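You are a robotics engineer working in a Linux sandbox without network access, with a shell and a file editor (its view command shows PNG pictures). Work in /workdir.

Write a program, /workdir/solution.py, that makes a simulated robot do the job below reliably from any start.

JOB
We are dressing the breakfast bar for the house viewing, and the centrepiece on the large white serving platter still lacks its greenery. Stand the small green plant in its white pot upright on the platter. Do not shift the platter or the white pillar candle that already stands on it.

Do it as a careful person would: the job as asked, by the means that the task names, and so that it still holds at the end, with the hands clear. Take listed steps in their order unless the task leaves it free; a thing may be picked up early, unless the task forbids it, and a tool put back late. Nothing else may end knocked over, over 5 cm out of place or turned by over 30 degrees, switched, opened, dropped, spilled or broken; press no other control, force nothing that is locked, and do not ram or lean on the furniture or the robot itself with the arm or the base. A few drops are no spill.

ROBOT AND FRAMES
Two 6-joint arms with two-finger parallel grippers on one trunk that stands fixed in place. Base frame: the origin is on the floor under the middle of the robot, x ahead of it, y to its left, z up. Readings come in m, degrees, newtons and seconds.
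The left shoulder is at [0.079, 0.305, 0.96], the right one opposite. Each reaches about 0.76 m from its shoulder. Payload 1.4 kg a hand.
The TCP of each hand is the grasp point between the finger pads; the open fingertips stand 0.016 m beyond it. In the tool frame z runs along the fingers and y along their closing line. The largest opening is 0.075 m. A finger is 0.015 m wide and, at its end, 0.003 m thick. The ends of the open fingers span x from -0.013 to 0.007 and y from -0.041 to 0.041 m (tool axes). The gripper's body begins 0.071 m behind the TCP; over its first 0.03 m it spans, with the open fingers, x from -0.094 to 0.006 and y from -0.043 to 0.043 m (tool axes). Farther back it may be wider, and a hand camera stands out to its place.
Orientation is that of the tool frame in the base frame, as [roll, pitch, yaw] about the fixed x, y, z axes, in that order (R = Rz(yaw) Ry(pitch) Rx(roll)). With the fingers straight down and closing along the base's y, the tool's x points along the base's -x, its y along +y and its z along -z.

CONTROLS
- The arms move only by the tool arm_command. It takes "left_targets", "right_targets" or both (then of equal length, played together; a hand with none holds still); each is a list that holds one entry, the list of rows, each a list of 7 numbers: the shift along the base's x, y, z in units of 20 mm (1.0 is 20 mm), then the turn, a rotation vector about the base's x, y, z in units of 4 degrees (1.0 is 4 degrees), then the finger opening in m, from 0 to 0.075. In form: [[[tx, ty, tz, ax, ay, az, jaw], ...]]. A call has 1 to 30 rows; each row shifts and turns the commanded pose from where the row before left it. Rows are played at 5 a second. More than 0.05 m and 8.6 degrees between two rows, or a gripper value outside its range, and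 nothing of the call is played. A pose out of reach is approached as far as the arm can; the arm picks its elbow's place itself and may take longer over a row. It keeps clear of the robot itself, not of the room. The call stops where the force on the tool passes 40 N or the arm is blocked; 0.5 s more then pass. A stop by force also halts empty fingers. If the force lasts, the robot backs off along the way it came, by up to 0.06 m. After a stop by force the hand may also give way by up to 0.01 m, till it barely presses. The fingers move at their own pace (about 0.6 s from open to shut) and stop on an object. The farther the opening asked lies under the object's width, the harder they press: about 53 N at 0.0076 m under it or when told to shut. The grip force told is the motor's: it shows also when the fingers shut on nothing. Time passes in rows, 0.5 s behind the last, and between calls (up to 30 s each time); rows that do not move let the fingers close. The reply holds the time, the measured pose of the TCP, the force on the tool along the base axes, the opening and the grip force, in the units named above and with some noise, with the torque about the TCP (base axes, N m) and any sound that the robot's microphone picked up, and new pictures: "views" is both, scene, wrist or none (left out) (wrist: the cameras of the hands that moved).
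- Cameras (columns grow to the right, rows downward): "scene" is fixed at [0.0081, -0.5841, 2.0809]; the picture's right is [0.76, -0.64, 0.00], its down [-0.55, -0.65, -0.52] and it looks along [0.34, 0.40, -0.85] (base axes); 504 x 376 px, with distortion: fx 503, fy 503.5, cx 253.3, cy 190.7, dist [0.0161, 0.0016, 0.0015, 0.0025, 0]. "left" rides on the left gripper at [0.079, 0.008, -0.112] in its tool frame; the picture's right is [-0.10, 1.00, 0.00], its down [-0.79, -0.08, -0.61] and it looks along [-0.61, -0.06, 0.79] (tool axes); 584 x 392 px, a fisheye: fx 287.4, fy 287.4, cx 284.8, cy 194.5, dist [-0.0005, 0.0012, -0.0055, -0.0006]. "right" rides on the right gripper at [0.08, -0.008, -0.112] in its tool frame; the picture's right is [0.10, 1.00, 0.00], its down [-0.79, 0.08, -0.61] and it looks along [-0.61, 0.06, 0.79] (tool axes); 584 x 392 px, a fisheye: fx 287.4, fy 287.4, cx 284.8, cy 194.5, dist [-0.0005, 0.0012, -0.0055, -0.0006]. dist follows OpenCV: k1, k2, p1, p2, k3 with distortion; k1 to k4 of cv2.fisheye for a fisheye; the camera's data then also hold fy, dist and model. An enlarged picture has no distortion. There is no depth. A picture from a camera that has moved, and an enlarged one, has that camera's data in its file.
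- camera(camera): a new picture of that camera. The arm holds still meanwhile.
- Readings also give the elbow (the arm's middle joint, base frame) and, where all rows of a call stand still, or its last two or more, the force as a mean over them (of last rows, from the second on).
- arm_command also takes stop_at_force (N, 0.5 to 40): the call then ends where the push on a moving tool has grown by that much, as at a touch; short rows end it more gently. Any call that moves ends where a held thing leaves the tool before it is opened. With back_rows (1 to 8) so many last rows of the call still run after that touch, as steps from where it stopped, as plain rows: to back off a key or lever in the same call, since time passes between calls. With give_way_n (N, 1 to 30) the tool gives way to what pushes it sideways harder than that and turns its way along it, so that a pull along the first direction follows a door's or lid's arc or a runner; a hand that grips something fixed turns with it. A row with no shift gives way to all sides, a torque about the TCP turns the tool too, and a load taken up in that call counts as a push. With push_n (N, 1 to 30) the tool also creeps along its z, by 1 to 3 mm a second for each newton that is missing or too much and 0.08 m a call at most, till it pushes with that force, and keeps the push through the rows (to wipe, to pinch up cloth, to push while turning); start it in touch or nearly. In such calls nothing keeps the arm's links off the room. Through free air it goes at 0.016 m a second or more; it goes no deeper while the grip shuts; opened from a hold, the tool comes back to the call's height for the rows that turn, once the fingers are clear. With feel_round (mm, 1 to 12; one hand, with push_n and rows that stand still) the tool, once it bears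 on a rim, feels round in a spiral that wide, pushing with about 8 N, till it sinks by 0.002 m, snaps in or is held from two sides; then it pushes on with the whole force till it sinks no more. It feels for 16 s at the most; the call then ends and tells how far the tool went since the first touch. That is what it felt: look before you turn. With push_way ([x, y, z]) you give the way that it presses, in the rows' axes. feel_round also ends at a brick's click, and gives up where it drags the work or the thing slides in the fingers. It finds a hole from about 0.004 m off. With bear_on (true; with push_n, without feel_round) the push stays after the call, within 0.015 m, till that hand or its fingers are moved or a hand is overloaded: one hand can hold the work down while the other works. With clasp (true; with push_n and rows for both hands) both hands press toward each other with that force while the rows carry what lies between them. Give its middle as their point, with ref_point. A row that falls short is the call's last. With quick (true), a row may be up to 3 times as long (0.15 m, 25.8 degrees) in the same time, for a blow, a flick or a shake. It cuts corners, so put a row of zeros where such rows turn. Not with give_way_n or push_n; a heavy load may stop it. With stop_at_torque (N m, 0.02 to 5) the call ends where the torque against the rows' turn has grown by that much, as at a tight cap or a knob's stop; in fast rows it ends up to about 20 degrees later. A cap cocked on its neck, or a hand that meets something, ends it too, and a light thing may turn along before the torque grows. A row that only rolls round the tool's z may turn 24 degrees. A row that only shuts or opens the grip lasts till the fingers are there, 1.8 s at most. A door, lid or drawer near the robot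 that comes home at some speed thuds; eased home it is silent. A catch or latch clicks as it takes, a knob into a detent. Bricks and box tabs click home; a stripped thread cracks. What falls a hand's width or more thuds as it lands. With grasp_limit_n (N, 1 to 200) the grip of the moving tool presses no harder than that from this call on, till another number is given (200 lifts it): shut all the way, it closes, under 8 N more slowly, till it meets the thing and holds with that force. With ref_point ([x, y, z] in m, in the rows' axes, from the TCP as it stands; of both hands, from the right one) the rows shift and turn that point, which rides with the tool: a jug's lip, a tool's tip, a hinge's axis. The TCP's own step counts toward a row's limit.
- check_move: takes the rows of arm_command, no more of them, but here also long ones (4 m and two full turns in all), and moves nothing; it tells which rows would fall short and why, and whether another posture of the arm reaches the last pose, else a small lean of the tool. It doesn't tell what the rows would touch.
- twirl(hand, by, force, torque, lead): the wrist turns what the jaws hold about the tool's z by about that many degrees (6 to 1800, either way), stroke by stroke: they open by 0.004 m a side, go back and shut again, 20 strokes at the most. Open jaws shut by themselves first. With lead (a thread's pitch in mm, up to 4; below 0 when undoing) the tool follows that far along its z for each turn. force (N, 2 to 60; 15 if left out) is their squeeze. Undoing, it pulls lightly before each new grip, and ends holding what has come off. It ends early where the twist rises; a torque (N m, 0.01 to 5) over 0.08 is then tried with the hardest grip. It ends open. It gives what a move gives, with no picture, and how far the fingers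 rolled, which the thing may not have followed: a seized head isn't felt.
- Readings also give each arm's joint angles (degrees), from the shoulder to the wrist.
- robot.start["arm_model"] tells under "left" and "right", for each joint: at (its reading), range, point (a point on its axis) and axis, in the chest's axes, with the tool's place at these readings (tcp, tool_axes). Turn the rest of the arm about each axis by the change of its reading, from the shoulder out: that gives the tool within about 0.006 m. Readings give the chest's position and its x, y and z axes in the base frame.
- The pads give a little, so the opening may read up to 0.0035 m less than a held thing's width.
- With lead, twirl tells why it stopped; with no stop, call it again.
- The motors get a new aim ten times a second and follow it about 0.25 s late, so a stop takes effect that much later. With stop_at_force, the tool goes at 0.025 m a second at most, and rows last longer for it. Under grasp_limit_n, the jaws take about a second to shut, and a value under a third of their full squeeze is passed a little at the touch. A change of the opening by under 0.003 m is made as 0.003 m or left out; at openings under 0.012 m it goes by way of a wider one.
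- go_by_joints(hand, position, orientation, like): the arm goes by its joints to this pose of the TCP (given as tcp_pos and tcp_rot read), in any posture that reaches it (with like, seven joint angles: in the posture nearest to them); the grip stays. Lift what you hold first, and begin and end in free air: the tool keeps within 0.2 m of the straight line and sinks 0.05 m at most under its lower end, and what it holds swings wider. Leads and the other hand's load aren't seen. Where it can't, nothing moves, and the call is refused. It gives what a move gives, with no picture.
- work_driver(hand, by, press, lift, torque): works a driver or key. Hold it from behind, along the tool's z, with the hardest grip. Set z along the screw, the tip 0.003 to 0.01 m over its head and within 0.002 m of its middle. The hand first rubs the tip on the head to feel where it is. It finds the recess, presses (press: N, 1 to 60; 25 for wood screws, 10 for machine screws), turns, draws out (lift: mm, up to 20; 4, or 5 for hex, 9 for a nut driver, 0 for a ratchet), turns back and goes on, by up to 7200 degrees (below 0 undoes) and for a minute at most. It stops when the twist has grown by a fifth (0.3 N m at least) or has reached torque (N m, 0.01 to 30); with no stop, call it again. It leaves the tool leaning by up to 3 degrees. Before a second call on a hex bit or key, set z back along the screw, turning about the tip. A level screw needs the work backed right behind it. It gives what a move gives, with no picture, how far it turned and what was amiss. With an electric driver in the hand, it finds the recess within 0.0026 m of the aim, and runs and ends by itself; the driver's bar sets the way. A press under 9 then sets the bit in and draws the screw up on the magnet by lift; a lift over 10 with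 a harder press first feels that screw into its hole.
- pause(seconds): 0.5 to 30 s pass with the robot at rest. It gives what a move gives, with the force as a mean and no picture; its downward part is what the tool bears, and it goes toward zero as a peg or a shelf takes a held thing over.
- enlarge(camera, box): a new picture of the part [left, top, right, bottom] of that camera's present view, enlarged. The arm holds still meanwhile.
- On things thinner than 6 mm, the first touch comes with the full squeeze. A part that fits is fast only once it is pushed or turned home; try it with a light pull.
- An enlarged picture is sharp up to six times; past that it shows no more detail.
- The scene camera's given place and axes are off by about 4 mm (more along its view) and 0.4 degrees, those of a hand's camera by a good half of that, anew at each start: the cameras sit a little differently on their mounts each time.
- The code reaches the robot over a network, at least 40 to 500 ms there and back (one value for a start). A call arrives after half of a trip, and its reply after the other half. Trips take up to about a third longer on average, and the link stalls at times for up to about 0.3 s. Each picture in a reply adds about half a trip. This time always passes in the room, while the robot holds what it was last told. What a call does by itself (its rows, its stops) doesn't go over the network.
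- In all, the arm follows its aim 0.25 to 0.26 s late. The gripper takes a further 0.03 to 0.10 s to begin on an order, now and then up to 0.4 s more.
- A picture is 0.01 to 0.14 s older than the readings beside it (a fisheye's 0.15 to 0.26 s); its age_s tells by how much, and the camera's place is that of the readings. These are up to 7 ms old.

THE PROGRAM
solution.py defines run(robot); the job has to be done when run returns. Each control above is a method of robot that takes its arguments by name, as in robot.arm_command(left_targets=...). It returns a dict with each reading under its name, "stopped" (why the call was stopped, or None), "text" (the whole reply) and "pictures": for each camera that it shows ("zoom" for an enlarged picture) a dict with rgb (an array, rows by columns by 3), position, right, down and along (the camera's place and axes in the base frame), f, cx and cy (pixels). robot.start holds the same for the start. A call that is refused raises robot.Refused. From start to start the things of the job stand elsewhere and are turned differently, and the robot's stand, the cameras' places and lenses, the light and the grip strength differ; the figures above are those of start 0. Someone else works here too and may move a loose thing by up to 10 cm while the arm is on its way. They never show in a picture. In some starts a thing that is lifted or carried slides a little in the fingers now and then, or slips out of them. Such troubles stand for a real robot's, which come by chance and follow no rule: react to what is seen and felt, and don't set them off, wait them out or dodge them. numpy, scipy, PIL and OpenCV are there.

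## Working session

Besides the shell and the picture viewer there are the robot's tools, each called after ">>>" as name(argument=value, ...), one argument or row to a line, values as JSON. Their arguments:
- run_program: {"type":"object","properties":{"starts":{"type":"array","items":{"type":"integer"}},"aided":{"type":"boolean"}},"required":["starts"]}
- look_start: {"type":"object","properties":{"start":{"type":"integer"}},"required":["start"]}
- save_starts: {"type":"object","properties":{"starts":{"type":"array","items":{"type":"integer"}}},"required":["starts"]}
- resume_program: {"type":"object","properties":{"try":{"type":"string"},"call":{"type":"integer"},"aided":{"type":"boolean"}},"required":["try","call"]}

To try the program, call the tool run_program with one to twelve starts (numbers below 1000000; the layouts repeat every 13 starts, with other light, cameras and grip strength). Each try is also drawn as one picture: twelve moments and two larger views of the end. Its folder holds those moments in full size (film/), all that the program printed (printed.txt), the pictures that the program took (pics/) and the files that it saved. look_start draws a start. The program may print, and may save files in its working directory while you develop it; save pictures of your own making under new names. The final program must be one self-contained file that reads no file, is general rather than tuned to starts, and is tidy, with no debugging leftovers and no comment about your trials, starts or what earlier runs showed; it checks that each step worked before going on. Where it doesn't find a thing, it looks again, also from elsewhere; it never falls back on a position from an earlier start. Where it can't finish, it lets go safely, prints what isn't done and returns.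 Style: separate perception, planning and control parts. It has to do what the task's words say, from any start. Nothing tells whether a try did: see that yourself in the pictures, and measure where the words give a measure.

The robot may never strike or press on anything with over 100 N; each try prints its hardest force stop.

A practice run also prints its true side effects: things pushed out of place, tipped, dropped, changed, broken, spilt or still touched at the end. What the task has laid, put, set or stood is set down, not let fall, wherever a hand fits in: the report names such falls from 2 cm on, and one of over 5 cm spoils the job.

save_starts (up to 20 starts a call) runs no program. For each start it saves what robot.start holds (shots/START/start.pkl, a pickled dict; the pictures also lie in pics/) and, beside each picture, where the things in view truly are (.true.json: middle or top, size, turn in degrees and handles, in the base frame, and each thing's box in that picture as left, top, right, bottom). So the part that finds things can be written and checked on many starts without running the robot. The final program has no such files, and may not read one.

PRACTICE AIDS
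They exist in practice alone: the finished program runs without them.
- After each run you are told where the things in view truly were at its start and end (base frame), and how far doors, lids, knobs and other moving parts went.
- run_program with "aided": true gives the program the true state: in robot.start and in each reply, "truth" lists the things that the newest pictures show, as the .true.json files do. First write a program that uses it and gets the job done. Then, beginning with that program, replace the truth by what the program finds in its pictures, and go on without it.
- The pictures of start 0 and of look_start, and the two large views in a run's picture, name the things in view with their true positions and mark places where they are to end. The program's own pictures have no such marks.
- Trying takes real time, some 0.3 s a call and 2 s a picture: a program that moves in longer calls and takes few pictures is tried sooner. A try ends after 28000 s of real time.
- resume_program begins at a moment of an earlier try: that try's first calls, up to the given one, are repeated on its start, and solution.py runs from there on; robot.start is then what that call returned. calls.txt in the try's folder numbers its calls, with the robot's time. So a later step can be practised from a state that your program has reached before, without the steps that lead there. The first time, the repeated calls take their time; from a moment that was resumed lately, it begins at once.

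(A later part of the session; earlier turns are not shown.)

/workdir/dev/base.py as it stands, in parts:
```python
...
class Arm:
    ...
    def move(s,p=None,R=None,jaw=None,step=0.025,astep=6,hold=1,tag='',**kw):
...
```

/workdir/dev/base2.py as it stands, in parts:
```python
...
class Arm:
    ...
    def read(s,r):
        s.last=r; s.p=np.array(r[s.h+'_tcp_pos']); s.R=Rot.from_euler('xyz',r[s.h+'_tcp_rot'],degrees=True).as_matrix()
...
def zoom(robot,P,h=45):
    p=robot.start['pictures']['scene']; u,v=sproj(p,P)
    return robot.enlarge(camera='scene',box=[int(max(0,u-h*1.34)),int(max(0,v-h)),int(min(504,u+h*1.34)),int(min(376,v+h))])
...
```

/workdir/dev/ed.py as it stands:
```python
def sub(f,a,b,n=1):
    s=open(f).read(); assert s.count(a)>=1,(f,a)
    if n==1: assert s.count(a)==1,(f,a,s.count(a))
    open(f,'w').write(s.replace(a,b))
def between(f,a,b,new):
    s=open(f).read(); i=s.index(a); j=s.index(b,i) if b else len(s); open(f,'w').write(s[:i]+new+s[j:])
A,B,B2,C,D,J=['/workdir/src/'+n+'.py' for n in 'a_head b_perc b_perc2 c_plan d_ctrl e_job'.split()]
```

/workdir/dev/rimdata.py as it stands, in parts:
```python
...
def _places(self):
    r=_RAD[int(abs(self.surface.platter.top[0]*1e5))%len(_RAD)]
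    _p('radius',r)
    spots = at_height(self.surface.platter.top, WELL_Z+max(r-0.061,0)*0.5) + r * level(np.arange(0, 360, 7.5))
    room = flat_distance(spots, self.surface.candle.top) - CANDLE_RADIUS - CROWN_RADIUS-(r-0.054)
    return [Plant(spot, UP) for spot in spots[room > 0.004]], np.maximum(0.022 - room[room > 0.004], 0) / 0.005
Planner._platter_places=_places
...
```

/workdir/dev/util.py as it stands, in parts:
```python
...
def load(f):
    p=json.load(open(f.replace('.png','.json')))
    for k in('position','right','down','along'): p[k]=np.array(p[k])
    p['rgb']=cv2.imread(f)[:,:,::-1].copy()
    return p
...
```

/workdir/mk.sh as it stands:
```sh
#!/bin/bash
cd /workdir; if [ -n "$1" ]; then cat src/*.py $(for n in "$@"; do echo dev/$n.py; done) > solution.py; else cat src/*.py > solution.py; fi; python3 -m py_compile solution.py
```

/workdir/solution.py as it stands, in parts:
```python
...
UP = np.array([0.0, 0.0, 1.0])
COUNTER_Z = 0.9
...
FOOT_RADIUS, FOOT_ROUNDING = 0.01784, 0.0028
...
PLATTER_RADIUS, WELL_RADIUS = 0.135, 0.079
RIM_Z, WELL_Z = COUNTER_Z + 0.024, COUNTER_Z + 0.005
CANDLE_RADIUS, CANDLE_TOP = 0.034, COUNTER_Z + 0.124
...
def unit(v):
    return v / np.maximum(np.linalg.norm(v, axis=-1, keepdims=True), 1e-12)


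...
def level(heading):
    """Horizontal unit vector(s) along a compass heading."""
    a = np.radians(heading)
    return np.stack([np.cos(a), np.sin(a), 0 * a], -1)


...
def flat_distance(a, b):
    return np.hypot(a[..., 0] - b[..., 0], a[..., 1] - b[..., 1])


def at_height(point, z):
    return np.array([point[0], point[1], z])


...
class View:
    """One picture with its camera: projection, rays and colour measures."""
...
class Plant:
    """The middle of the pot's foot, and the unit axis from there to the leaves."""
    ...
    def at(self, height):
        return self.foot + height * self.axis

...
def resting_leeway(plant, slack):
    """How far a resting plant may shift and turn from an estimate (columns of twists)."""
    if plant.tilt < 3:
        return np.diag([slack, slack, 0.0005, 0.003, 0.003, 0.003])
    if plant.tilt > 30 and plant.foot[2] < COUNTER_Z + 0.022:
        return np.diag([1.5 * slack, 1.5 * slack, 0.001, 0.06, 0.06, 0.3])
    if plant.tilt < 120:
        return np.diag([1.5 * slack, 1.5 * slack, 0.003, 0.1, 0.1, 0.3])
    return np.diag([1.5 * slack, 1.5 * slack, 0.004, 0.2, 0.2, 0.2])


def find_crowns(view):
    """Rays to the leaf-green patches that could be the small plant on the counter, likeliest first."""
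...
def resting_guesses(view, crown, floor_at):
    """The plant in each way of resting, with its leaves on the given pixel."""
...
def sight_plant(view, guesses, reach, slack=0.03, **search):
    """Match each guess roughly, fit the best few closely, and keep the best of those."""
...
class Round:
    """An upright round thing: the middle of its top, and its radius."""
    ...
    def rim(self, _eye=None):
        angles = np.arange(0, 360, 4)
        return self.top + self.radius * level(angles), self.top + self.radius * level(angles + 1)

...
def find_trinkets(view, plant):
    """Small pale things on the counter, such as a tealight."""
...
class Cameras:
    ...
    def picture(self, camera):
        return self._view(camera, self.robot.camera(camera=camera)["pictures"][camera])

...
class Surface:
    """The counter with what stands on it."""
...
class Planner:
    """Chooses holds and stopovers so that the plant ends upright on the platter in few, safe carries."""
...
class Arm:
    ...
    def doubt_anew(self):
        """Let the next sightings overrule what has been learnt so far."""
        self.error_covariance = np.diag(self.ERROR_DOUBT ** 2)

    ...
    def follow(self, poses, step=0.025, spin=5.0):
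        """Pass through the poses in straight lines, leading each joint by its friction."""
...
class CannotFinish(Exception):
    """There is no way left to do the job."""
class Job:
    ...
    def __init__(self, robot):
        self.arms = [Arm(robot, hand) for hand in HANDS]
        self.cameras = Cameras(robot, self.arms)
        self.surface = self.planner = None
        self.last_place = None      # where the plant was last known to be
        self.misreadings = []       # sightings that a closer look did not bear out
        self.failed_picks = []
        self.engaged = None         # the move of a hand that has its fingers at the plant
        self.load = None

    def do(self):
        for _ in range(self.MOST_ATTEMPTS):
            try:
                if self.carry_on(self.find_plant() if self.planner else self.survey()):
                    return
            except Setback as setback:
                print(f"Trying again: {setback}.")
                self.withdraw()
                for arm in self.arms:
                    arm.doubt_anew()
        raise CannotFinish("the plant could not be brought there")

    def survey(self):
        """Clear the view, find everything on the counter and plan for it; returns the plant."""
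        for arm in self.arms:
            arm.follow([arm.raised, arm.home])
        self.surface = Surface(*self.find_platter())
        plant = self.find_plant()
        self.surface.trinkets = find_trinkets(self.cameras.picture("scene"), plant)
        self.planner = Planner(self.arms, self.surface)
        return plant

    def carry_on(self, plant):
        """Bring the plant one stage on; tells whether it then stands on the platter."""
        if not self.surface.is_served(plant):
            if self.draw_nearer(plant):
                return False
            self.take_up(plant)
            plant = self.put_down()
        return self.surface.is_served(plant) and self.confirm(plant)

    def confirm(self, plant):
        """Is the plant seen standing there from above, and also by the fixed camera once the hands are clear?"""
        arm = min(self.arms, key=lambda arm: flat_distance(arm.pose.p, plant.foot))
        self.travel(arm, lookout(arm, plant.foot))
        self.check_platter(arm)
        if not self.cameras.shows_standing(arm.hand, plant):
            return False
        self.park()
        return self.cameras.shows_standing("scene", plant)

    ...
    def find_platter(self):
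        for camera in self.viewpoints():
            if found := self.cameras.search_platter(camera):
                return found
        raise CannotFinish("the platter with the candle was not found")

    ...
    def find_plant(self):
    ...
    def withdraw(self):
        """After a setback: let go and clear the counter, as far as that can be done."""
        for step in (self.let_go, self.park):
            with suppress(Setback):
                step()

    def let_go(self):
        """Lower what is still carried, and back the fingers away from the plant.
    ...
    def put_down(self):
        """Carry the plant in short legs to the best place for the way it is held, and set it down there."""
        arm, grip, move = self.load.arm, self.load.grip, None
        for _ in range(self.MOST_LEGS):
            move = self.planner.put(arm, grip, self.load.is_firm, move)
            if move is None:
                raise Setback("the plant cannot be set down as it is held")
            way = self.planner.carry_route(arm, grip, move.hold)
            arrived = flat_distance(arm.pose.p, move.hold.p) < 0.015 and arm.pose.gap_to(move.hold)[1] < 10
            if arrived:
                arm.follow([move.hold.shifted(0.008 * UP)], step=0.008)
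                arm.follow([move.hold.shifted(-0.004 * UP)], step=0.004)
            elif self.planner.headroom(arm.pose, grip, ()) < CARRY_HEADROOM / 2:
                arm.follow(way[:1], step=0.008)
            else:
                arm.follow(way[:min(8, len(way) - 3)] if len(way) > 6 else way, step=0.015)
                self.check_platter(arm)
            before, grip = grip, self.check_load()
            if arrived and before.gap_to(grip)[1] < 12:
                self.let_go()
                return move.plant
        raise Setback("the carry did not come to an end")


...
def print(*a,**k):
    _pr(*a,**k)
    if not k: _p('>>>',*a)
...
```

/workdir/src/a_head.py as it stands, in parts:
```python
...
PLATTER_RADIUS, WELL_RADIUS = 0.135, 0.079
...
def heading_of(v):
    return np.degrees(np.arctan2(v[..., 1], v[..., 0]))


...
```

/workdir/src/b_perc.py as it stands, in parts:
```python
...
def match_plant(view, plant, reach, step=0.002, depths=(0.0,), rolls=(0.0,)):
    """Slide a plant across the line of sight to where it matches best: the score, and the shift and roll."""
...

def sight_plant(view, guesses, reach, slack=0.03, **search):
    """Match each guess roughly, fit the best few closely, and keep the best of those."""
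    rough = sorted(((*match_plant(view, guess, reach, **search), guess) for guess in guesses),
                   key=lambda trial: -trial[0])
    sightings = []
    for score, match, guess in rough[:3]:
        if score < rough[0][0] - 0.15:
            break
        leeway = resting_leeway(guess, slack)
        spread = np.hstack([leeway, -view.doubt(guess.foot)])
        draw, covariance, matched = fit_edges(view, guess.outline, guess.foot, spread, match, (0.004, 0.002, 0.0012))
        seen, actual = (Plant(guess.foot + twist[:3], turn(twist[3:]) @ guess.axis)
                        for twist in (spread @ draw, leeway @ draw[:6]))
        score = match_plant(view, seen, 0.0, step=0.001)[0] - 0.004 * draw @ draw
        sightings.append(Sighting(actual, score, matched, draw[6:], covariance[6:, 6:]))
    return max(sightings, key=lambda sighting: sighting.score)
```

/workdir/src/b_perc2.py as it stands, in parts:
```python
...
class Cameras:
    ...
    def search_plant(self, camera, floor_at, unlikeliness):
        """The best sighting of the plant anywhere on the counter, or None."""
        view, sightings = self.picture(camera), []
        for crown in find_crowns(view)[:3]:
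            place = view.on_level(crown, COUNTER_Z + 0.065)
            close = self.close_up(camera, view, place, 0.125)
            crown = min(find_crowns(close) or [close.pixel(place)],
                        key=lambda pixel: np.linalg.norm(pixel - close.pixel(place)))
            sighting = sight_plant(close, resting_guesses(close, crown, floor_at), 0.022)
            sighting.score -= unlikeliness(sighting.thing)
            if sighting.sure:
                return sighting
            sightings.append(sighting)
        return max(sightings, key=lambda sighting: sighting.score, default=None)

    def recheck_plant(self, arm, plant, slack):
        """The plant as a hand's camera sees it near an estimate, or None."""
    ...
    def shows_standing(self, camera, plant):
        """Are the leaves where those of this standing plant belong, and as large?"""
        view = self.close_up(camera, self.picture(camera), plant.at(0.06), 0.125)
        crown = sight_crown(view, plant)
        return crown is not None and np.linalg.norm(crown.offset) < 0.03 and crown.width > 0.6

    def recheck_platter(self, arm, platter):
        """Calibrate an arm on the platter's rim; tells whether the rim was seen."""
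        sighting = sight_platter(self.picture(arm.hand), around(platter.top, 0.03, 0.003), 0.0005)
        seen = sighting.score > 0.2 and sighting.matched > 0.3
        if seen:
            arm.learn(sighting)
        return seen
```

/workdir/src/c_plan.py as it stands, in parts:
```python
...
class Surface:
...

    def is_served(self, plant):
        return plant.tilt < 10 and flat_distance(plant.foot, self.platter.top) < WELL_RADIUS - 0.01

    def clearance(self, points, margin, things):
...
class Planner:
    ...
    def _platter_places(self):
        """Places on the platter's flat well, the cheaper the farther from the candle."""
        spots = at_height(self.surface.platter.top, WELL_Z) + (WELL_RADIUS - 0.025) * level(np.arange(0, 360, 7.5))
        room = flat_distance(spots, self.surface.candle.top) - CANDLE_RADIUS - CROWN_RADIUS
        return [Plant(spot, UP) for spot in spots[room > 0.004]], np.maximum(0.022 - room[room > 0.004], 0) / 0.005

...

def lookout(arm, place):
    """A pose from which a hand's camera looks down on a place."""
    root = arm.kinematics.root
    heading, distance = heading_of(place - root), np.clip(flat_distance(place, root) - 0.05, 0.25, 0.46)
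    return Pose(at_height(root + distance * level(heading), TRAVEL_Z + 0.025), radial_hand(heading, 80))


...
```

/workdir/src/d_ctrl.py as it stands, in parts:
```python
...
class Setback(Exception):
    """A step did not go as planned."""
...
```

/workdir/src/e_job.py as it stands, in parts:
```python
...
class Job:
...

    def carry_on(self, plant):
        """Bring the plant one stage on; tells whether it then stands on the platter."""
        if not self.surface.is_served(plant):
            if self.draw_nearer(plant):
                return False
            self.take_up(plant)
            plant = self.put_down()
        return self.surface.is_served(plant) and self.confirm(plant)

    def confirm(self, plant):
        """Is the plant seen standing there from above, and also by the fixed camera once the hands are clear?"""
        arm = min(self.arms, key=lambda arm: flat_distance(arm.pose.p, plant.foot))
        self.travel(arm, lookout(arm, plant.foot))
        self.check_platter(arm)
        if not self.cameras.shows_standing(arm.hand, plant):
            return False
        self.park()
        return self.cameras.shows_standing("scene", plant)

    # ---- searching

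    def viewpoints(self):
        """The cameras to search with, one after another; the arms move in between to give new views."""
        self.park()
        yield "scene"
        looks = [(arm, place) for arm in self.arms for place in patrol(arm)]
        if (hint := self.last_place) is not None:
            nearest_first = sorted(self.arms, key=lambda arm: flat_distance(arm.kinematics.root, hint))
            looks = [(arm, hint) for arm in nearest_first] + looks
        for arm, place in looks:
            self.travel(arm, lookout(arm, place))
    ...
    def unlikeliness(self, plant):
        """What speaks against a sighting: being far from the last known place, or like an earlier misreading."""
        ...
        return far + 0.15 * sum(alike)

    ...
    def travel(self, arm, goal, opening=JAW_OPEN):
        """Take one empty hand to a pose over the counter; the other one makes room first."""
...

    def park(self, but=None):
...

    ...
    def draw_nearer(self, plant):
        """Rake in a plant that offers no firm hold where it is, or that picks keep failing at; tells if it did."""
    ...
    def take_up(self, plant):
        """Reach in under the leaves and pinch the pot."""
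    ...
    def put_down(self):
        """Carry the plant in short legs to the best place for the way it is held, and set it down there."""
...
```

```bash
cd /workdir; for d in runs/041_start*; do echo "== $d"; grep -E "radius|release|shot near|MOVED" $d/trace.txt | cut -c1-110; done; tail -22 runs/041_start212/trace.txt | cut -c1-170
```

```text
== runs/041_start197
  7   5s radius 0.068
 39  64s release  | true 500 -58 z7 yaw -78 tilt 5 lag 2.7 F [ 4. -1.  1.]
 46  74s shot near  | true 499 -63 z5 yaw -67 tilt 0
== runs/041_start198
  7   6s radius 0.052
 32  54s release  | true 560 -178 z7 yaw 162 tilt 6 lag 2.3 F [2. 2. 2.]
 39  64s shot near  | true 553 -173 z5 yaw 154 tilt 0
== runs/041_start199
  7   6s radius 0.058
 35  76s release  | true 455 214 z-18 yaw 176 tilt 72 lag 6.0 F [1. 1. 3.]
 70 140s release  | true 552 -29 z8 yaw 138 tilt 8 lag 5.7 F [-5.  2. -1.]
 77 149s shot near  | true 550 -22 z5 yaw 135 tilt 0
== runs/041_start200
  7   6s radius 0.052
 35  56s release  | true 557 -120 z8 yaw -20 tilt 3 lag -0.8 F [ 0. -1.  1.]
 42  65s shot near  | true 554 -119 z5 yaw -30 tilt 0
== runs/041_start201
  7   5s radius 0.052
 37  58s release  | true 525 -180 z6 yaw 142 tilt 4 lag 1.2 F [-0.  1.  2.]
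 44  67s shot near  | true 522 -175 z5 yaw 138 tilt 0
== runs/041_start202
  7   6s radius 0.064
 25  44s release  | true 492 26 z2 yaw 68 tilt 4 lag 1.0 F [-0. -1.  1.]
 50  99s release  | true 525 -2 z18 yaw 31 tilt 59 lag 0.0 F [4. 5. 2.]
 85 163s release  | true 456 29 z-13 yaw -162 tilt 67 lag -2.9 F [-2. -0.  1.]
121 226s release  | true 547 -126 z8 yaw -175 tilt 8 lag 4.8 F [-2. -1.  1.]
128 236s shot near  | true 537 -123 z5 yaw -173 tilt 0
== runs/041_start203
  7   6s radius 0.064
 29  50s release  | true 549 -166 z5 yaw -168 tilt 1 lag -1.9 F [-4. -3. -0.]
 36  60s shot near  | true 543 -165 z5 yaw -171 tilt 0
== runs/041_start204
  7   6s radius 0.076
 20  38s release  | true 472 27 z0 yaw -92 tilt 0 lag 0.0 F [ 0. -0.  0.]
 53  98s release  | true 563 -197 z14 yaw -125 tilt 3 lag 1.5 F [1. 1. 1.]
 60 107s shot near  | true 579 -214 z5 yaw -158 tilt 0
== runs/041_start205
  7   6s radius 0.068
 37  54s release  | true 549 -58 z8 yaw 76 tilt 1 lag 0.1 F [-0.  2.  0.]
 44  64s shot near  | true 549 -61 z5 yaw 81 tilt 0
== runs/041_start206
  7   6s radius 0.072
 25  42s release  | true 474 86 z1 yaw -127 tilt 4 lag 2.4 F [ 0. -1.  1.]
 59 104s release  | true 555 -103 z10 yaw -145 tilt 2 lag 0.8 F [-0.  0.  1.]
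 66 113s shot near  | true 561 -111 z5 yaw -154 tilt 0
== runs/041_start211
  7   6s radius 0.068
 32  52s release  | true 553 -160 z7 yaw 160 tilt 5 lag -1.5 F [-3. -2.  2.]
 39  62s shot near  | true 549 -161 z5 yaw 146 tilt 0
== runs/041_start212
  7   6s radius 0.076
 34  55s release  | true 521 -15 z15 yaw -169 tilt 2 lag 3.2 F [-3.  1.  1.]
 41  65s shot near  | true 501 -64 z-12 yaw -165 tilt 62
 28  48s update gap 54.5 dz 5.7 tilt 7
 28  48s put [lean 39 h 46 s 8] room 24 estz 47 l lean 39 h 47 s 8 hd -93 roll -4 slack 11 cost 1.0 (522 -8) tilt 0/0
 30  51s sight_platter 0.41 0.68 [568.3 -68.4]
 30  51s learn [ 0.4 -0.2  0.2 -1.9  2.5 -0.6] [-10.6   3.5]
 31  51s sight_crown [-4.3  5.8 -0.6] w0.86 h0.72 | true 520 -13 z44 yaw -168 tilt 4
 31  51s update gap 54.5 dz 6.0 tilt 7
 31  51s put [lean 39 h 46 s 8] room 24 estz 43 l lean 39 h 48 s 8 hd -93 roll -4 slack 11 cost 0.9 (522 -8) tilt 0/0
 34  55s sight_crown [-4.1  6.5 -0.3] w0.86 h0.72 | true 521 -15 z15 yaw -169 tilt 2
 34  55s update gap 54.3 dz 6.0 tilt 4
 34  55s release  | true 521 -15 z15 yaw -169 tilt 2 lag 3.2 F [-3.  1.  1.]
 35  57s set_jaw gap 61.4
 37  61s set_jaw gap 75.0
 39  65s sight_platter 0.75 0.97 [568.3 -68.4]
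 39  65s learn [ 0.6 -0.4  0.1 -1.7  2.9 -0.4] [-11.   -0.6]
 41  65s shot near  | true 501 -64 z-12 yaw -165 tilt 62
 47  90s sight_platter 0.78 0.89 [568.3 -68.4]
 47  90s learn [ 0.2 -0.6 -0.4 -0.2  0.9 -0.6] [-1.5  0.7]
 49  90s shot side80  | true 501 -64 z-12 yaw -165 tilt 62
 51  93s sight_platter 0.84 0.84 [568.3 -68.4]
 51  93s learn [ 0.4 -0.7 -0.4 -0.   0.9 -0. ] [-2.9  3. ]
 53  93s shot side65  | true 501 -64 z-12 yaw -165 tilt 62
 55 104s >>> Done: the plant stands on the platter.
```

```bash
cd /workdir; ./mk.sh; cp solution.py dev/sol.py; cd dev; cat > t20.py <<'EOF'
import pickle,glob,sys
from sol import *
np.set_printoptions(precision=1,suppress=True,linewidth=170)
ims=[]
for f in sorted(glob.glob('../runs/041_start*/rim.pkl')):
    for r in pickle.load(open(f,'rb')):
        v=View(r['view'],r['doubt']); pl=r['platter']
        T={t['name']:t for t in r['truth']}
        t=[x for k,x in T.items() if 'small pot' in k and 'goal' not in k][0]; tp=[x for k,x in T.items() if 'platter' in k][0]
        c=np.array(t['centre'])-.008*level(np.array(t['yaw'])); rel=(c-np.array(tp['centre']))[:2]*1000
        inward=unit((pl-r['foot'])*[1,1,0])
        g=Plant(at_height(r['foot'],WELL_Z),unit(UP+0.06*inward))
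        s=sight_plant(v,[g],0.03,0.006,depths=(-0.014,0,0.014),rolls=(-12,-6,0,6,12))
        p=s.thing; sight=unit((p.foot-v.eye)*[1,1,0]); side=np.cross(UP,sight)
        print(f[16:20],r['kind'],'%.2f %.2f'%(s.score,s.matched),'err',(p.at(.02)-pl)[:2]*1000-rel,'r %.0f'%(flat_distance(p.foot,pl)*1000),'tilt %.1f side %.1f along %.1f'%(p.tilt,np.degrees(p.axis@side),np.degrees(p.axis@sight)),'true',t['tilt'])
        im=np.ascontiguousarray(v.rgb[:,:,::-1]).copy(); ims.append(cv2.resize(im,(200,200)))
cv2.imwrite('t.png',np.vstack([np.hstack(ims[i:i+6]) for i in range(0,len(ims)-5,6)][:4]))
EOF
python3 t20.py
```

```text
t197 near 0.51 0.72 err [-0.6 -0.3] r 63 tilt 4.8 side 0.3 along 4.7 true 0
t197 side80 0.59 0.74 err [2.6 1.9] r 62 tilt 0.7 side -0.4 along 0.6 true 0
t197 side65 0.60 0.77 err [2.3 2. ] r 62 tilt 1.1 side -0.5 along 1.0 true 0
t198 near 0.44 0.97 err [1.2 0.2] r 52 tilt 4.9 side -0.1 along 4.9 true 0
t198 side80 0.39 0.75 err [2.4 2.8] r 53 tilt 0.8 side -0.7 along -0.4 true 0
t198 side65 0.43 0.72 err [2.3 2.5] r 52 tilt 1.1 side -0.9 along 0.6 true 0
t199 near 0.50 0.86 err [1.7 1.4] r 55 tilt 5.6 side -1.5 along 5.4 true 0
t199 side80 0.50 0.72 err [2.6 3.8] r 56 tilt 1.9 side -1.9 along 0.3 true 0
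t199 side65 0.50 0.68 err [2.3 3.5] r 55 tilt 1.7 side -0.5 along 1.6 true 0
t200 near 0.50 0.75 err [-0.6 -2.3] r 52 tilt 2.2 side -1.2 along 1.9 true 0
t200 side80 0.48 0.69 err [ 0.5 -0.1] r 54 tilt 1.1 side -1.1 along -0.3 true 0
t200 side65 0.49 0.79 err [-0.2 -0.5] r 53 tilt 1.0 side -0.8 along -0.6 true 0
t201 near 0.33 0.85 err [1.1 1.2] r 47 tilt 5.3 side -0.1 along 5.3 true 0
t201 side80 0.47 0.75 err [1.1 3.6] r 48 tilt 1.5 side -0.7 along 1.4 true 0
t201 side65 0.47 0.80 err [0.9 3.4] r 48 tilt 1.7 side -0.8 along 1.4 true 0
t202 near 0.44 1.00 err [-0.6  1.3] r 60 tilt 4.3 side -2.5 along 3.6 true 0
t202 side80 0.46 0.67 err [1.9 4.5] r 61 tilt 1.7 side -1.7 along -0.3 true 0
t202 side65 0.35 0.54 err [2.8 3.8] r 61 tilt 5.9 side -5.9 along 0.4 true 0
t203 near 0.51 0.78 err [ 0.  -0.8] r 63 tilt 6.0 side -2.9 along 5.3 true 0
t203 side80 0.52 0.68 err [1.8 2.7] r 64 tilt 1.6 side -1.3 along 0.9 true 0
t203 side65 0.52 0.63 err [2.  2.6] r 64 tilt 2.1 side -2.0 along 0.5 true 0
t204 near 0.43 0.83 err [-5.3  3.6] r 62 tilt 5.3 side -2.0 along 4.9 true 0
t204 side80 0.42 0.73 err [-6.   5.3] r 62 tilt 1.2 side -0.9 along 0.8 true 0
t204 side65 0.44 0.73 err [-5.5  6.1] r 62 tilt 1.3 side -0.6 along 1.1 true 0
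t205 near 0.43 0.80 err [ 0.9 -0.6] r 64 tilt 5.4 side -1.6 along 5.1 true 0
t205 side80 0.59 0.85 err [0.3 2. ] r 65 tilt 0.8 side -0.5 along 0.6 true 0
t205 side65 0.60 0.86 err [-0.   1.9] r 65 tilt 0.9 side -0.5 along 0.7 true 0
t206 near 0.42 0.77 err [-2.8  1.5] r 63 tilt 5.0 side -2.0 along 4.6 true 0
t206 side80 0.50 0.78 err [-2.7  3.8] r 64 tilt 1.7 side -1.2 along 1.2 true 0
t206 side65 0.50 0.79 err [-2.7  3.8] r 64 tilt 1.9 side -1.4 along 1.3 true 0
t211 near 0.44 0.74 err [1.  1.6] r 64 tilt 1.8 side -0.0 along 1.8 true 0
t211 side80 0.42 0.68 err [3.9 3.8] r 65 tilt 2.6 side -1.9 along 1.8 true 0
t211 side65 0.42 0.60 err [3.7 3.9] r 66 tilt 2.5 side -2.5 along 0.0 true 0
t212 near 0.25 0.43 err [ 4.6 29. ] r 69 tilt 4.8 side -0.1 along 4.8 true 62
t212 side80 0.03 0.36 err [15.8 49.6] r 75 tilt 4.4 side -4.4 along -0.2 true 62
t212 side65 0.11 0.31 err [15.7 49.8] r 75 tilt 5.4 side -5.2 along -1.6 true 62
```

View /workdir/dev/t.png

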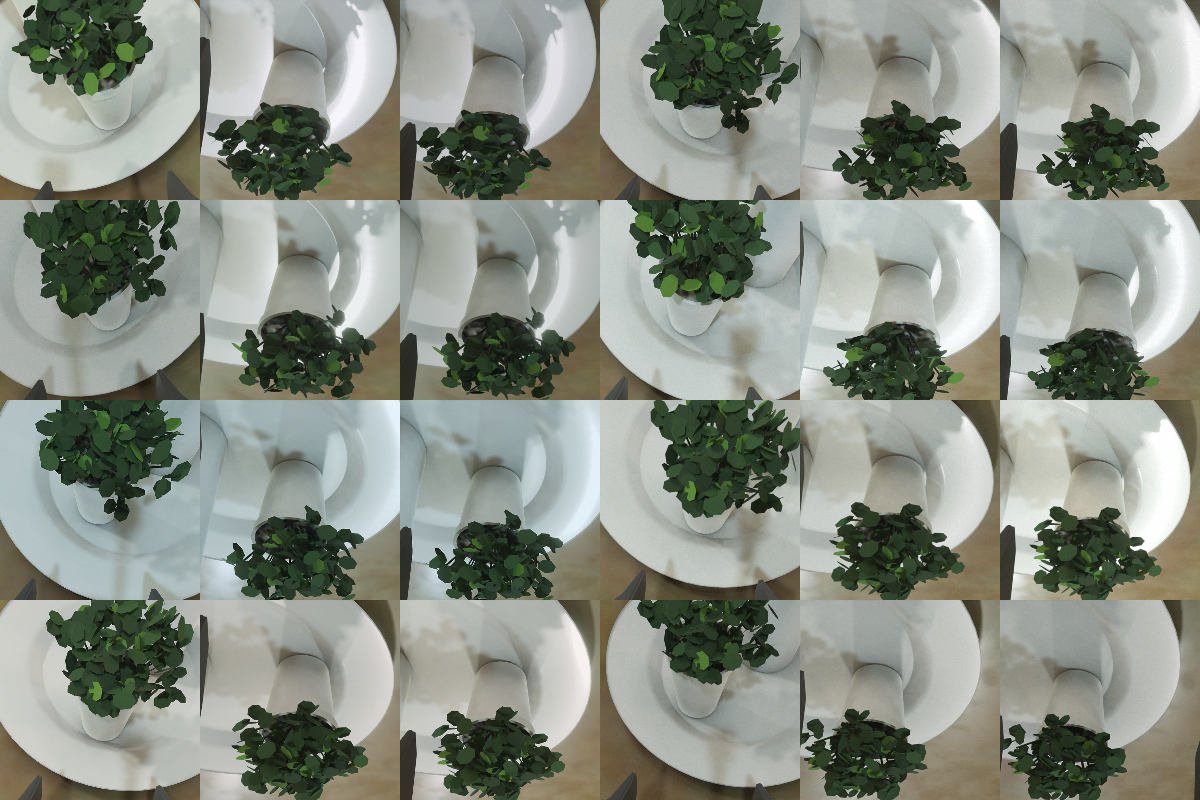

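```bash
cd /workdir/dev; cat > /tmp/e2.py <<'EOF'
from ed import *
s=open(J).read()
a=s.index('    def carry_on(self, plant):'); b=s.index('    # ---- searching')
s=s[:a]+'''    def carry_on(self, plant):
        """Bring the plant one stage on; tells whether it then stands on the platter."""
        if self.surface.is_served(plant, most_tilt=20):
            plant = self.inspect(plant) or plant
            if self.surface.is_served(plant):
                return self.confirm(plant)
        if self.draw_nearer(plant):
            return False
        self.take_up(plant)
        plant = self.put_down()
        seen = self.inspect(plant) if self.surface.is_served(plant) else None
        return seen is not None and self.surface.is_served(seen) and self.confirm(seen)

    def inspect(self, plant):
        """The plant on the platter, seen from the side that shows best if it leans; None if its pot is unclear."""
        inward = unit(at_height(self.surface.platter.top - plant.foot, 0.0))
        arm = min(self.arms, key=lambda arm: abs(unit(plant.foot - arm.kinematics.root) @ inward))
        self.travel(arm, lookout(arm, plant.foot, standoff=0.2))
        self.cameras.recheck_platter(arm, self.surface.platter)
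        if not self.cameras.shows_standing(arm.hand, plant):
            self.misreadings.append(plant)
            raise Setback("the plant is not seen standing on the platter")
        return self.cameras.recheck_plant(arm, Plant(plant.foot, unit(UP + 0.06 * inward)), 0.006)

    def confirm(self, plant):
        """Does the fixed camera still show the plant standing there once the hands are clear?"""
        self.park()
        return self.cameras.shows_standing("scene", plant)

'''+s[b:]
open(J,'w').write(s)
sub(C,'''    def is_served(self, plant):
        return plant.tilt < 10 and flat_distance(plant.foot, self.platter.top) < WELL_RADIUS - 0.01
''','''    def is_served(self, plant, most_tilt=5.0):
        return plant.tilt < most_tilt and flat_distance(plant.foot, self.platter.top) < WELL_RADIUS
''')
sub(C,'''def lookout(arm, place):
    """A pose from which a hand's camera looks down on a place."""
    root = arm.kinematics.root
    heading, distance = heading_of(place - root), np.clip(flat_distance(place, root) - 0.05, 0.25, 0.46)
''','''def lookout(arm, place, standoff=0.05):
    """A pose from which a hand's camera looks down on a place; the larger the standoff, the more from the side."""
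    root = arm.kinematics.root
    heading, distance = heading_of(place - root), np.clip(flat_distance(place, root) - standoff, 0.25, 0.46)
''')
sub(C,'(WELL_RADIUS - 0.025) * level','(WELL_RADIUS - 0.027) * level')
sub(C,'np.maximum(0.022 - room[room > 0.004], 0)','np.maximum(0.02 - room[room > 0.004], 0)')
EOF
PYTHONPATH=. python3 /tmp/e2.py; cd ..; ./mk.sh trace; tail -5 runs/040_start196/calls.txt | cut -c1-150; grep -n "check_platter" src/e_job.py
```

```text
94 211.2 s camera
95 217.9 s arm_command
96 222.3 s arm_command
97 222.4 s camera
98 222.5 s enlarge
65:        self.cameras.recheck_platter(arm, self.surface.platter)
89:                self.cameras.recheck_platter(arm, self.surface.platter)
119:    def check_platter(self, arm):
123:        if not self.cameras.recheck_platter(arm, self.surface.platter):
208:                self.cameras.recheck_platter(arm, self.surface.platter)
262:                self.check_platter(arm)
```

>>> resume_program(
  try="040_start196",
  call=98,
  aided=true,
)

```text
start 196: the program ran to its end; ended at 437 s after 92 calls; force stops 0; side effects: none; picture: runs/042_start196/film.png
truly, at the start (base frame, m): small pot plant middle [0.669, 0.183, 0.955], turned -171.0 degrees; serving platter middle [0.57, -0.07, 0.912], turned -90.0 degrees; pillar candle middle [0.57, -0.118, 0.964], turned -90.0 degrees; coaster middle [0.66, 0.41, 0.903], turned -90.0 degrees; tealight middle [0.66, 0.29, 0.908], turned -90.0 degrees; bar cupboard right door middle [0.388, 0.294, 0.492], turned to 0.0 degrees (shut 0.0, open 92.0)
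truly, at the end (base frame, m): small pot plant middle [0.546, -0.025, 0.96], turned 125.0 degrees; serving platter middle [0.57, -0.07, 0.912], turned -90.0 degrees; pillar candle middle [0.57, -0.118, 0.964], turned -90.0 degrees
truly, parts that move: bar cupboard right door turns from 0 (shut) to 92 (open) degrees: 0 at the start, 0 to 0 on the way, 0 at the end
Trying again: the plant is not where it was seen.
Trying again: the plant is not where it was seen.
Trying again: the plant seems to be out of reach.
Done: the plant stands on the platter.
```

```bash
cd /workdir; cat runs/042_start196/trace.txt | cut -c1-150 | grep -vE "learn|update"
```

```text
  3 227s sight_platter 0.92 0.92 [569.7 -78.2]
  4 227s sight_platter 0.92 0.88 [569.2 -77.8]
  4 227s sight_candle 0.68 [  0. -56.]
  6 227s sight_plant 0.49 0.96 n32 (548 -45) tilt 74/-101 | true 553 -13 z7 yaw 134 tilt 7
  7 227s find_trinkets [(652, 276), (480, -180)]
  7 227s pick r lean 37 h 42 s 4 hd 38 roll -23 slack 18 cost 10.7 (548 -45) tilt 74/-101
  7 227s pick r lean 37 h 42 s 4 hd 38 roll -23 slack 18 cost 10.7 (548 -45) tilt 74/-101
 11 250s sight_platter 0.34 1.00 [569.2 -77.8]
 13 250s sight_plant 0.08 0.20 n5 (547 -69) tilt 76/-96 | true 553 -13 z7 yaw 134 tilt 7
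 13 250s >>> Trying again: the plant is not where it was seen.
 17 266s sight_plant 0.53 0.96 n32 (548 -44) tilt 73/-101 | true 553 -13 z7 yaw 134 tilt 7
 17 266s pick r lean 40 h 40 s 4 hd 42 roll -23 slack 19 cost 13.0 (548 -44) tilt 73/-101
 17 266s pick r lean 40 h 40 s 4 hd 42 roll -23 slack 19 cost 13.0 (548 -44) tilt 73/-101
 21 282s sight_platter 0.28 0.97 [569.2 -77.8]
 23 282s sight_plant 0.08 0.27 n5 (548 -60) tilt 77/-86 | true 553 -13 z7 yaw 134 tilt 7
 23 282s >>> Trying again: the plant is not where it was seen.
 28 299s sight_plant 0.49 0.96 n32 (548 -45) tilt 74/-101 | true 553 -13 z7 yaw 134 tilt 7
 31 313s sight_platter 0.50 0.79 [569.2 -77.8]
 32 313s sight_plant 0.30 0.70 n32 (596 39) tilt 78/-133 | true 553 -13 z7 yaw 134 tilt 7
 38 342s sight_platter 0.73 0.91 [569.2 -77.8]
 40 342s sight_plant 0.40 0.82 n32 (624 -85) tilt 74/113 | true 553 -13 z7 yaw 134 tilt 7
 40 342s pick none
 40 342s rake None(624 -85) tilt 74/113
 40 342s pick none
 40 342s >>> Trying again: the plant seems to be out of reach.
 44 357s sight_plant 0.52 0.96 n32 (548 -44) tilt 73/-101 | true 553 -13 z7 yaw 134 tilt 7
 47 371s sight_platter 0.42 0.80 [569.2 -77.8]
 49 371s sight_plant 0.42 0.77 n32 (555 -11) tilt 5/100 | true 553 -13 z7 yaw 134 tilt 7
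 51 377s sight_platter 0.70 0.89 [569.2 -77.8]
 53 377s sight_crown [-2.2 -4.7 -7. ] w0.96 h0.58 | true 553 -13 z7 yaw 134 tilt 7
 55 377s sight_plant 0.53 0.68 n1 (554 -19) tilt 7/-104 | true 553 -13 z7 yaw 134 tilt 7
 55 377s pick r lean 49 h 42 s 4 hd -24 roll -7 slack 10 cost 9.0 (554 -19) tilt 7/-104
 55 377s pick r lean 49 h 42 s 4 hd -24 roll -7 slack 10 cost 9.0 (554 -19) tilt 7/-104
 58 387s sight_platter 0.62 1.00 [569.2 -77.8]
 60 387s sight_plant 0.43 0.59 n1 (553 -18) tilt 6/-123 | true 553 -13 z7 yaw 134 tilt 7
 60 387s pick r lean 52 h 38 s 4 hd -23 roll -6 slack 10 cost 9.1 (553 -18) tilt 6/-123
 62 390s sight_platter 0.58 1.00 [569.2 -77.8]
 64 390s sight_plant 0.38 0.72 n1 (551 -17) tilt 6/-148 | true 553 -13 z7 yaw 134 tilt 7
 64 390s pick r lean 52 h 38 s 4 hd -27 roll -0 slack 6 cost 10.5 (551 -17) tilt 6/-148
 66 394s sight_crown [-5.6  5.9 -0.2] w0.82 h0.81 | true 553 -13 z7 yaw 134 tilt 7
 67 396s settle miss [0.6 0.9 1. ] 0.4 F [-6. -5. -1.]
 68 399s set_jaw gap 50.0
 69 399s sight_crown [0.8 1.5 0. ] w0.82 h0.81 | true 560 -9 z5 yaw 130 tilt 1
 69 399s __init__ firm True
 69 399s put [lean 47 h 39 s 7] room -7 estz 8 r lean 50 h 40 s 5 hd -32 roll 0 slack 11 cost 0.4 (543 -33) tilt 0/0
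 71 400s sight_crown [-5.3  4.7  0.3] w0.83 h0.82 | true 560 -9 z24 yaw 130 tilt 2
 71 400s put [lean 48 h 39 s 7] room 12 estz 28 r lean 51 h 40 s 5 hd -32 roll 0 slack 11 cost 0.4 (543 -33) tilt 0/0
 73 402s sight_platter 0.45 0.75 [569.2 -77.8]
 74 402s sight_crown [-5.2  4.9  0.5] w0.84 h0.82 | true 547 -31 z17 yaw 126 tilt 3
 74 402s put [lean 48 h 38 s 7] room 14 estz 21 r lean 51 h 39 s 5 hd -32 roll 0 slack 11 cost 0.3 (543 -33) tilt 0/0
 77 405s sight_crown [-5.2  5.3  0.2] w0.83 h0.82 | true 552 -33 z5 yaw 125 tilt 1
 77 405s release  | true 552 -33 z5 yaw 125 tilt 1 lag 6.2 F [3. 4. 3.]
 78 408s set_jaw gap 57.0
 80 412s set_jaw gap 74.9
 84 425s sight_platter 0.82 0.91 [569.2 -77.8]
 86 425s sight_crown [ 1.8 -1.7  1.3] w0.92 h0.47 | true 551 -32 z5 yaw 125 tilt 0
 88 425s sight_plant 0.57 0.82 n1 (550 -36) tilt 2/14 | true 551 -32 z5 yaw 125 tilt 0
 92 437s sight_crown [-6.5  3.  -2.5] w0.93 h0.62 | true 551 -32 z5 yaw 125 tilt 0
 92 437s >>> Done: the plant stands on the platter.
```

```bash
cd /workdir/runs/042_start196; ls . pics | head -90 | tr '\n' ' '; python3 ../../dev/tile.py /workdir/dev/t.png 3 pics/*zoom*.png 2>&1 | tail -1; cat ../../dev/tile.py
```

```text
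.: calls.txt dump.pkl film film.png ov011_01.png ov013_02.png ov013_03.png ov013_04.png ov021_05.png ov023_06.png ov023_07.png ov023_08.png ov031_09.png ov032_10.png ov032_11.png ov032_12.png ov038_13.png ov040_14.png ov040_15.png ov040_16.png ov047_17.png ov049_18.png ov049_19.png ov049_20.png ov051_21.png ov055_22.png ov058_23.png ov060_24.png ov062_25.png ov064_26.png ov073_27.png ov084_28.png ov088_29.png pics printed.txt solution.py trace.txt  pics: 123_zoom.json 123_zoom.png 126_scene.json 126_scene.png 127_zoom.json 127_zoom.png 128_scene.json 128_scene.png 129_zoom.json 129_zoom.png 130_scene.json 130_scene.png 135_right.json 135_right.png 136_right.json 136_right.png 137_zoom.json 137_zoom.png 141_scene.json 141_scene.png 142_zoom.json 142_zoom.png 147_right.json 147_right.png 148_right.json 148_right.png 149_zoom.json 149_zoom.png 154_scene.json 154_scene.png 155_zoom.json 155_zoom.png 158_right.json 158_right.png 159_right.json 159_right.png 167_left.json 167_left.png 168_left.json 168_left.png 169_zoom.json 169_zoom.png 172_scene.json 172_scene.png 173_zoom.json 173_zoom.png 176_right.json 176_right.png 177_right.json 177_right.png import cv2,sys,numpy as np
out,n=sys.argv[1],int(sys.argv[2]); S=340; ims=[]
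for f in sys.argv[3:]:
    i=cv2.imread(f); k=S/max(i.shape[:2]); i=cv2.resize(i,None,fx=k,fy=k,interpolation=cv2.INTER_AREA)
    c=np.zeros((S,S,3),np.uint8); c[:i.shape[0],:i.shape[1]]=i[:S,:S]; cv2.putText(c,f[-22:],(2,12),0,.4,(0,255,255),1); ims.append(c)
while len(ims)%n: ims.append(ims[0]*0)
cv2.imwrite(out,np.vstack([np.hstack(ims[i:i+n]) for i in range(0,len(ims),n)]))
```

```bash
cd /workdir/runs/042_start196; python3 ../../dev/tile.py /workdir/dev/t.png 3 pics/129_zoom.png ov032_10.png pics/169_zoom.png ov040_14.png ov049_18.png ov055_22.png
```

```text
(no output)
```

View /workdir/dev/t.png

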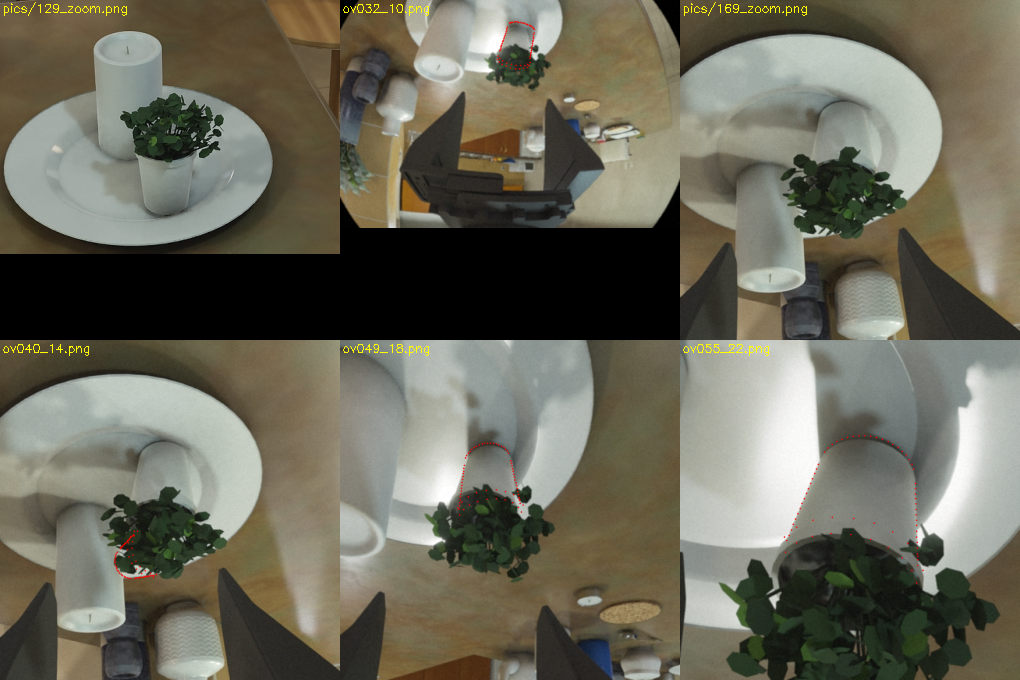

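```bash
cd /workdir/dev; cat > /tmp/e3.py <<'EOF'
from ed import *
s=open(J).read()
a=s.index('    def do(self):'); b=s.index('    # ---- searching')
s=s[:a]+'''    def do(self):
        for _ in range(self.MOST_ATTEMPTS):
            try:
                plant = self.locate()
                if self.surface.is_served(plant):
                    self.confirm(plant)
                    return
                if not self.draw_nearer(plant):
                    self.take_up(plant)
                    self.put_down()
            except Setback as setback:
                print(f"Trying again: {setback}.")
                self.withdraw()
                for arm in self.arms:
                    arm.doubt_anew()
        raise CannotFinish("the plant could not be brought there")

    def locate(self):
        """The plant, seen where it has just been stood on the platter, or else searched for."""
        served, self.served = self.served, None
        if served and (seen := self.inspect(served)):
            return seen
        plant = self.find_plant() if self.planner else self.survey()
        if self.surface.is_served(plant, most_tilt=20):
            return self.inspect(plant) or plant
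        return plant

    def survey(self):
        """Clear the view, find everything on the counter and plan for it; returns the plant."""
        for arm in self.arms:
            arm.follow([arm.raised, arm.home])
        self.surface = Surface(*self.find_platter())
        plant = self.find_plant()
        self.surface.trinkets = find_trinkets(self.cameras.picture("scene"), plant)
        self.planner = Planner(self.arms, self.surface)
        return plant

    def inspect(self, plant):
        """The plant on the platter, seen from the side that shows best if it leans; None if its pot is unclear."""
        outward = at_height(plant.foot - self.surface.platter.top, 0.0)
        arm = min(self.arms, key=lambda arm: abs(unit(plant.foot - arm.kinematics.root) @ outward))
        self.travel(arm, lookout(arm, plant.foot, standoff=0.2))
        self.cameras.recheck_platter(arm, self.surface.platter)
        if not self.cameras.shows_standing(arm.hand, plant):
            self.misreadings.append(plant)
            raise Setback("the plant is not seen standing on the platter")
        return self.cameras.recheck_plant(arm, plant, 0.008)

    def confirm(self, plant):
        """Clear the hands away, and see with the fixed camera that the plant still stands there."""
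        self.park()
        if not self.cameras.shows_standing("scene", plant):
            raise Setback("the plant has not stayed where it stood")

'''+s[b:]
open(J,'w').write(s)
sub(J,'''        self.load = None

    def do''','''        self.load = None
        self.served = None          # the plant as it has just been set down on the platter

    def do''')
sub(J,'''                self.let_go()
                return move.plant
''','''                self.let_go()
                self.served = move.plant if self.surface.is_served(move.plant) else None
                return
''')
sub(C,'most_tilt=5.0','most_tilt=5.5')
sub(B,'''        return np.diag([slack, slack, 0.0005, 0.003, 0.003, 0.003])
''','''        lean = 0.003 if plant.foot[2] < (COUNTER_Z + WELL_Z) / 2 else 0.07      # the platter's well has a sloping edge
        return np.diag([slack, slack, 0.0005 + FOOT_RADIUS * lean, lean, lean, 0.003])
''')
EOF
PYTHONPATH=. python3 /tmp/e3.py; cd ..; ./mk.sh; cp solution.py dev/sol.py; cd dev
sed -i 's/unit(UP+0.06\*inward))/UP)/; s/s=sight_plant(v,\[g\],0.03,0.006,depths=(-0.014,0,0.014),rolls=(-12,-6,0,6,12))/s=sight_plant(v,[g],0.036,0.008,depths=(-0.014,0,0.014),rolls=(-5,0,5))/' t20.py; python3 t20.py | grep -v side65
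cat > t21.py <<'EOF'
import json
from sol import *
def V(f,d=None):
    j=json.load(open(f+'.json')); j['rgb']=cv2.imread(f+'.png')[:,:,::-1]; return View(j,d)
S=Surface(Round(np.array([.5692,-.0778,RIM_Z]),PLATTER_RADIUS),Round(np.array([.5692,-.1338,CANDLE_TOP]),CANDLE_RADIUS))
import glob
for f in sorted(glob.glob('../runs/042_start196/pics/*zoom.png'))[2:11]:
    v=V(f[:-4]); c=find_crowns(v)
    if not c: continue
    s=sight_plant(v,resting_guesses(v,c[0],S.floor),0.022); p=s.thing
    print(f[-12:],'%.2f %.2f'%(s.score,s.matched),(p.middle*1000).round(),'tilt %.0f'%p.tilt)
EOF
python3 t21.py
```

```text
t197 near 0.55 0.80 err [-0.2  0.7] r 62 tilt 0.9 side 0.6 along 0.7 true 0
t197 side80 0.57 0.64 err [3.2 2.4] r 62 tilt 0.8 side -0.3 along 0.7 true 0
t198 near 0.43 0.91 err [1.  0.8] r 51 tilt 1.8 side 0.5 along 1.7 true 0
t198 side80 0.43 0.62 err [2.8 2.7] r 52 tilt 0.4 side -0.1 along 0.4 true 0
t199 near 0.51 0.80 err [1.9 2.4] r 54 tilt 2.0 side -1.4 along 1.4 true 0
t199 side80 0.46 0.68 err [3.1 4. ] r 55 tilt 1.7 side -0.3 along 1.6 true 0
t200 near 0.50 0.70 err [-0.7 -2.6] r 52 tilt 2.2 side -1.5 along 1.6 true 0
t200 side80 0.50 0.80 err [-0.1 -0.2] r 53 tilt 0.5 side 0.5 along -0.0 true 0
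t201 near 0.33 0.84 err [0.3 2.4] r 47 tilt 0.1 side -0.1 along -0.1 true 0
t201 side80 0.47 0.68 err [1.4 4. ] r 49 tilt 0.6 side 0.6 along -0.1 true 0
t202 near 0.50 0.94 err [-0.7  2.3] r 60 tilt 1.0 side -1.0 along 0.2 true 0
t202 side80 0.48 0.83 err [1.8 4.8] r 61 tilt 1.1 side -0.0 along 1.1 true 0
t203 near 0.48 0.80 err [-0.2  0.3] r 62 tilt 1.5 side -0.8 along 1.3 true 0
t203 side80 0.51 0.63 err [2.2 3. ] r 64 tilt 0.9 side -0.7 along -0.6 true 0
t204 near 0.44 0.75 err [-6.   4.6] r 61 tilt 2.2 side -1.2 along 1.8 true 0
t204 side80 0.35 0.71 err [-6.5  6.2] r 62 tilt 0.5 side -0.4 along -0.2 true 0
t205 near 0.48 0.78 err [0.  0.2] r 63 tilt 1.2 side -0.2 along 1.2 true 0
t205 side80 0.58 0.86 err [0.4 2.2] r 65 tilt 0.8 side -0.2 along 0.8 true 0
t206 near 0.42 0.74 err [-3.2  2.1] r 63 tilt 2.9 side -1.2 along 2.6 true 0
t206 side80 0.54 0.77 err [-3.   4.2] r 64 tilt 0.7 side -0.5 along -0.4 true 0
t211 near 0.44 0.77 err [1.1 1.7] r 64 tilt 1.7 side -0.3 along 1.6 true 0
t211 side80 0.41 0.53 err [4.2 4.5] r 65 tilt 0.5 side -0.2 along -0.5 true 0
t212 near 0.18 0.40 err [ 6.1 32.9] r 69 tilt 2.6 side 0.2 along 2.6 true 62
t212 side80 0.04 0.35 err [15.7 50. ] r 74 tilt 1.9 side -1.9 along -0.4 true 62
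129_zoom.png 0.49 0.75 [552. -18. 955.] tilt 1
137_zoom.png 0.30 0.46 [512.   8. 945.] tilt 75
142_zoom.png 0.53 0.96 [549. -39. 939.] tilt 73
149_zoom.png 0.28 0.36 [516.  -1. 950.] tilt 77
155_zoom.png 0.49 0.96 [548. -40. 939.] tilt 74
169_zoom.png 0.36 0.91 [ 648. -109.  966.] tilt 166
173_zoom.png 0.52 0.96 [549. -39. 939.] tilt 73
178_zoom.png 0.34 0.70 [555.  -1. 949.] tilt 71
183_zoom.png 0.40 0.77 [555.  -7. 950.] tilt 74
```

```bash
cd /workdir/dev; cat > /tmp/e4.py <<'EOF'
from ed import *
sub(B,'''def sight_plant(view, guesses, reach, slack=0.03, **search):
    """Match each guess roughly, fit the best few closely, and keep the best of those."""
    rough = sorted(((*match_plant(view, guess, reach, **search), guess) for guess in guesses),
                   key=lambda trial: -trial[0])
    sightings = []
''','''def sight_plant(view, guesses, reach, slack=0.03, unlikeliness=lambda plant: 0.0, **search):
    """Match each guess roughly, fit the best few closely, and keep the best of those."""
    rough, sightings = [], []
    for guess in guesses:
        score, match = match_plant(view, guess, reach, **search)
        rough.append((score - unlikeliness(guess), match, guess))
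    rough.sort(key=lambda trial: -trial[0])
''')
sub(B,"- 0.004 * draw @ draw\n","- 0.004 * draw @ draw - unlikeliness(actual)\n")
sub(B2,'''resting_guesses(close, crown, floor_at), 0.022)
            sighting.score -= unlikeliness(sighting.thing)
''','''resting_guesses(close, crown, floor_at), 0.022, unlikeliness=unlikeliness)
''')
EOF
PYTHONPATH=. python3 /tmp/e4.py; cd ..; ./mk.sh trace
```

```text
(no output)
```

>>> resume_program(
  try="040_start196",
  call=98,
  aided=true,
)

```text
start 196: the program ran to its end; ended at 290 s after 29 calls; force stops 0; side effects: none; picture: runs/043_start196/film.png
truly, at the start (base frame, m): small pot plant middle [0.669, 0.183, 0.955], turned -171.0 degrees; serving platter middle [0.57, -0.07, 0.912], turned -90.0 degrees; pillar candle middle [0.57, -0.118, 0.964], turned -90.0 degrees; coaster middle [0.66, 0.41, 0.903], turned -90.0 degrees; tealight middle [0.66, 0.29, 0.908], turned -90.0 degrees; bar cupboard right door middle [0.388, 0.294, 0.492], turned to 0.0 degrees (shut 0.0, open 92.0)
truly, at the end (base frame, m): small pot plant middle [0.547, -0.007, 0.962], turned 134.0 degrees; serving platter middle [0.57, -0.07, 0.912], turned -90.0 degrees; pillar candle middle [0.57, -0.118, 0.964], turned -90.0 degrees
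truly, parts that move: bar cupboard right door turns from 0 (shut) to 92 (open) degrees: 0 at the start, 0 to 0 on the way, 0 at the end
Trying again: the plant is not where it was seen.
Done: the plant stands on the platter.
```

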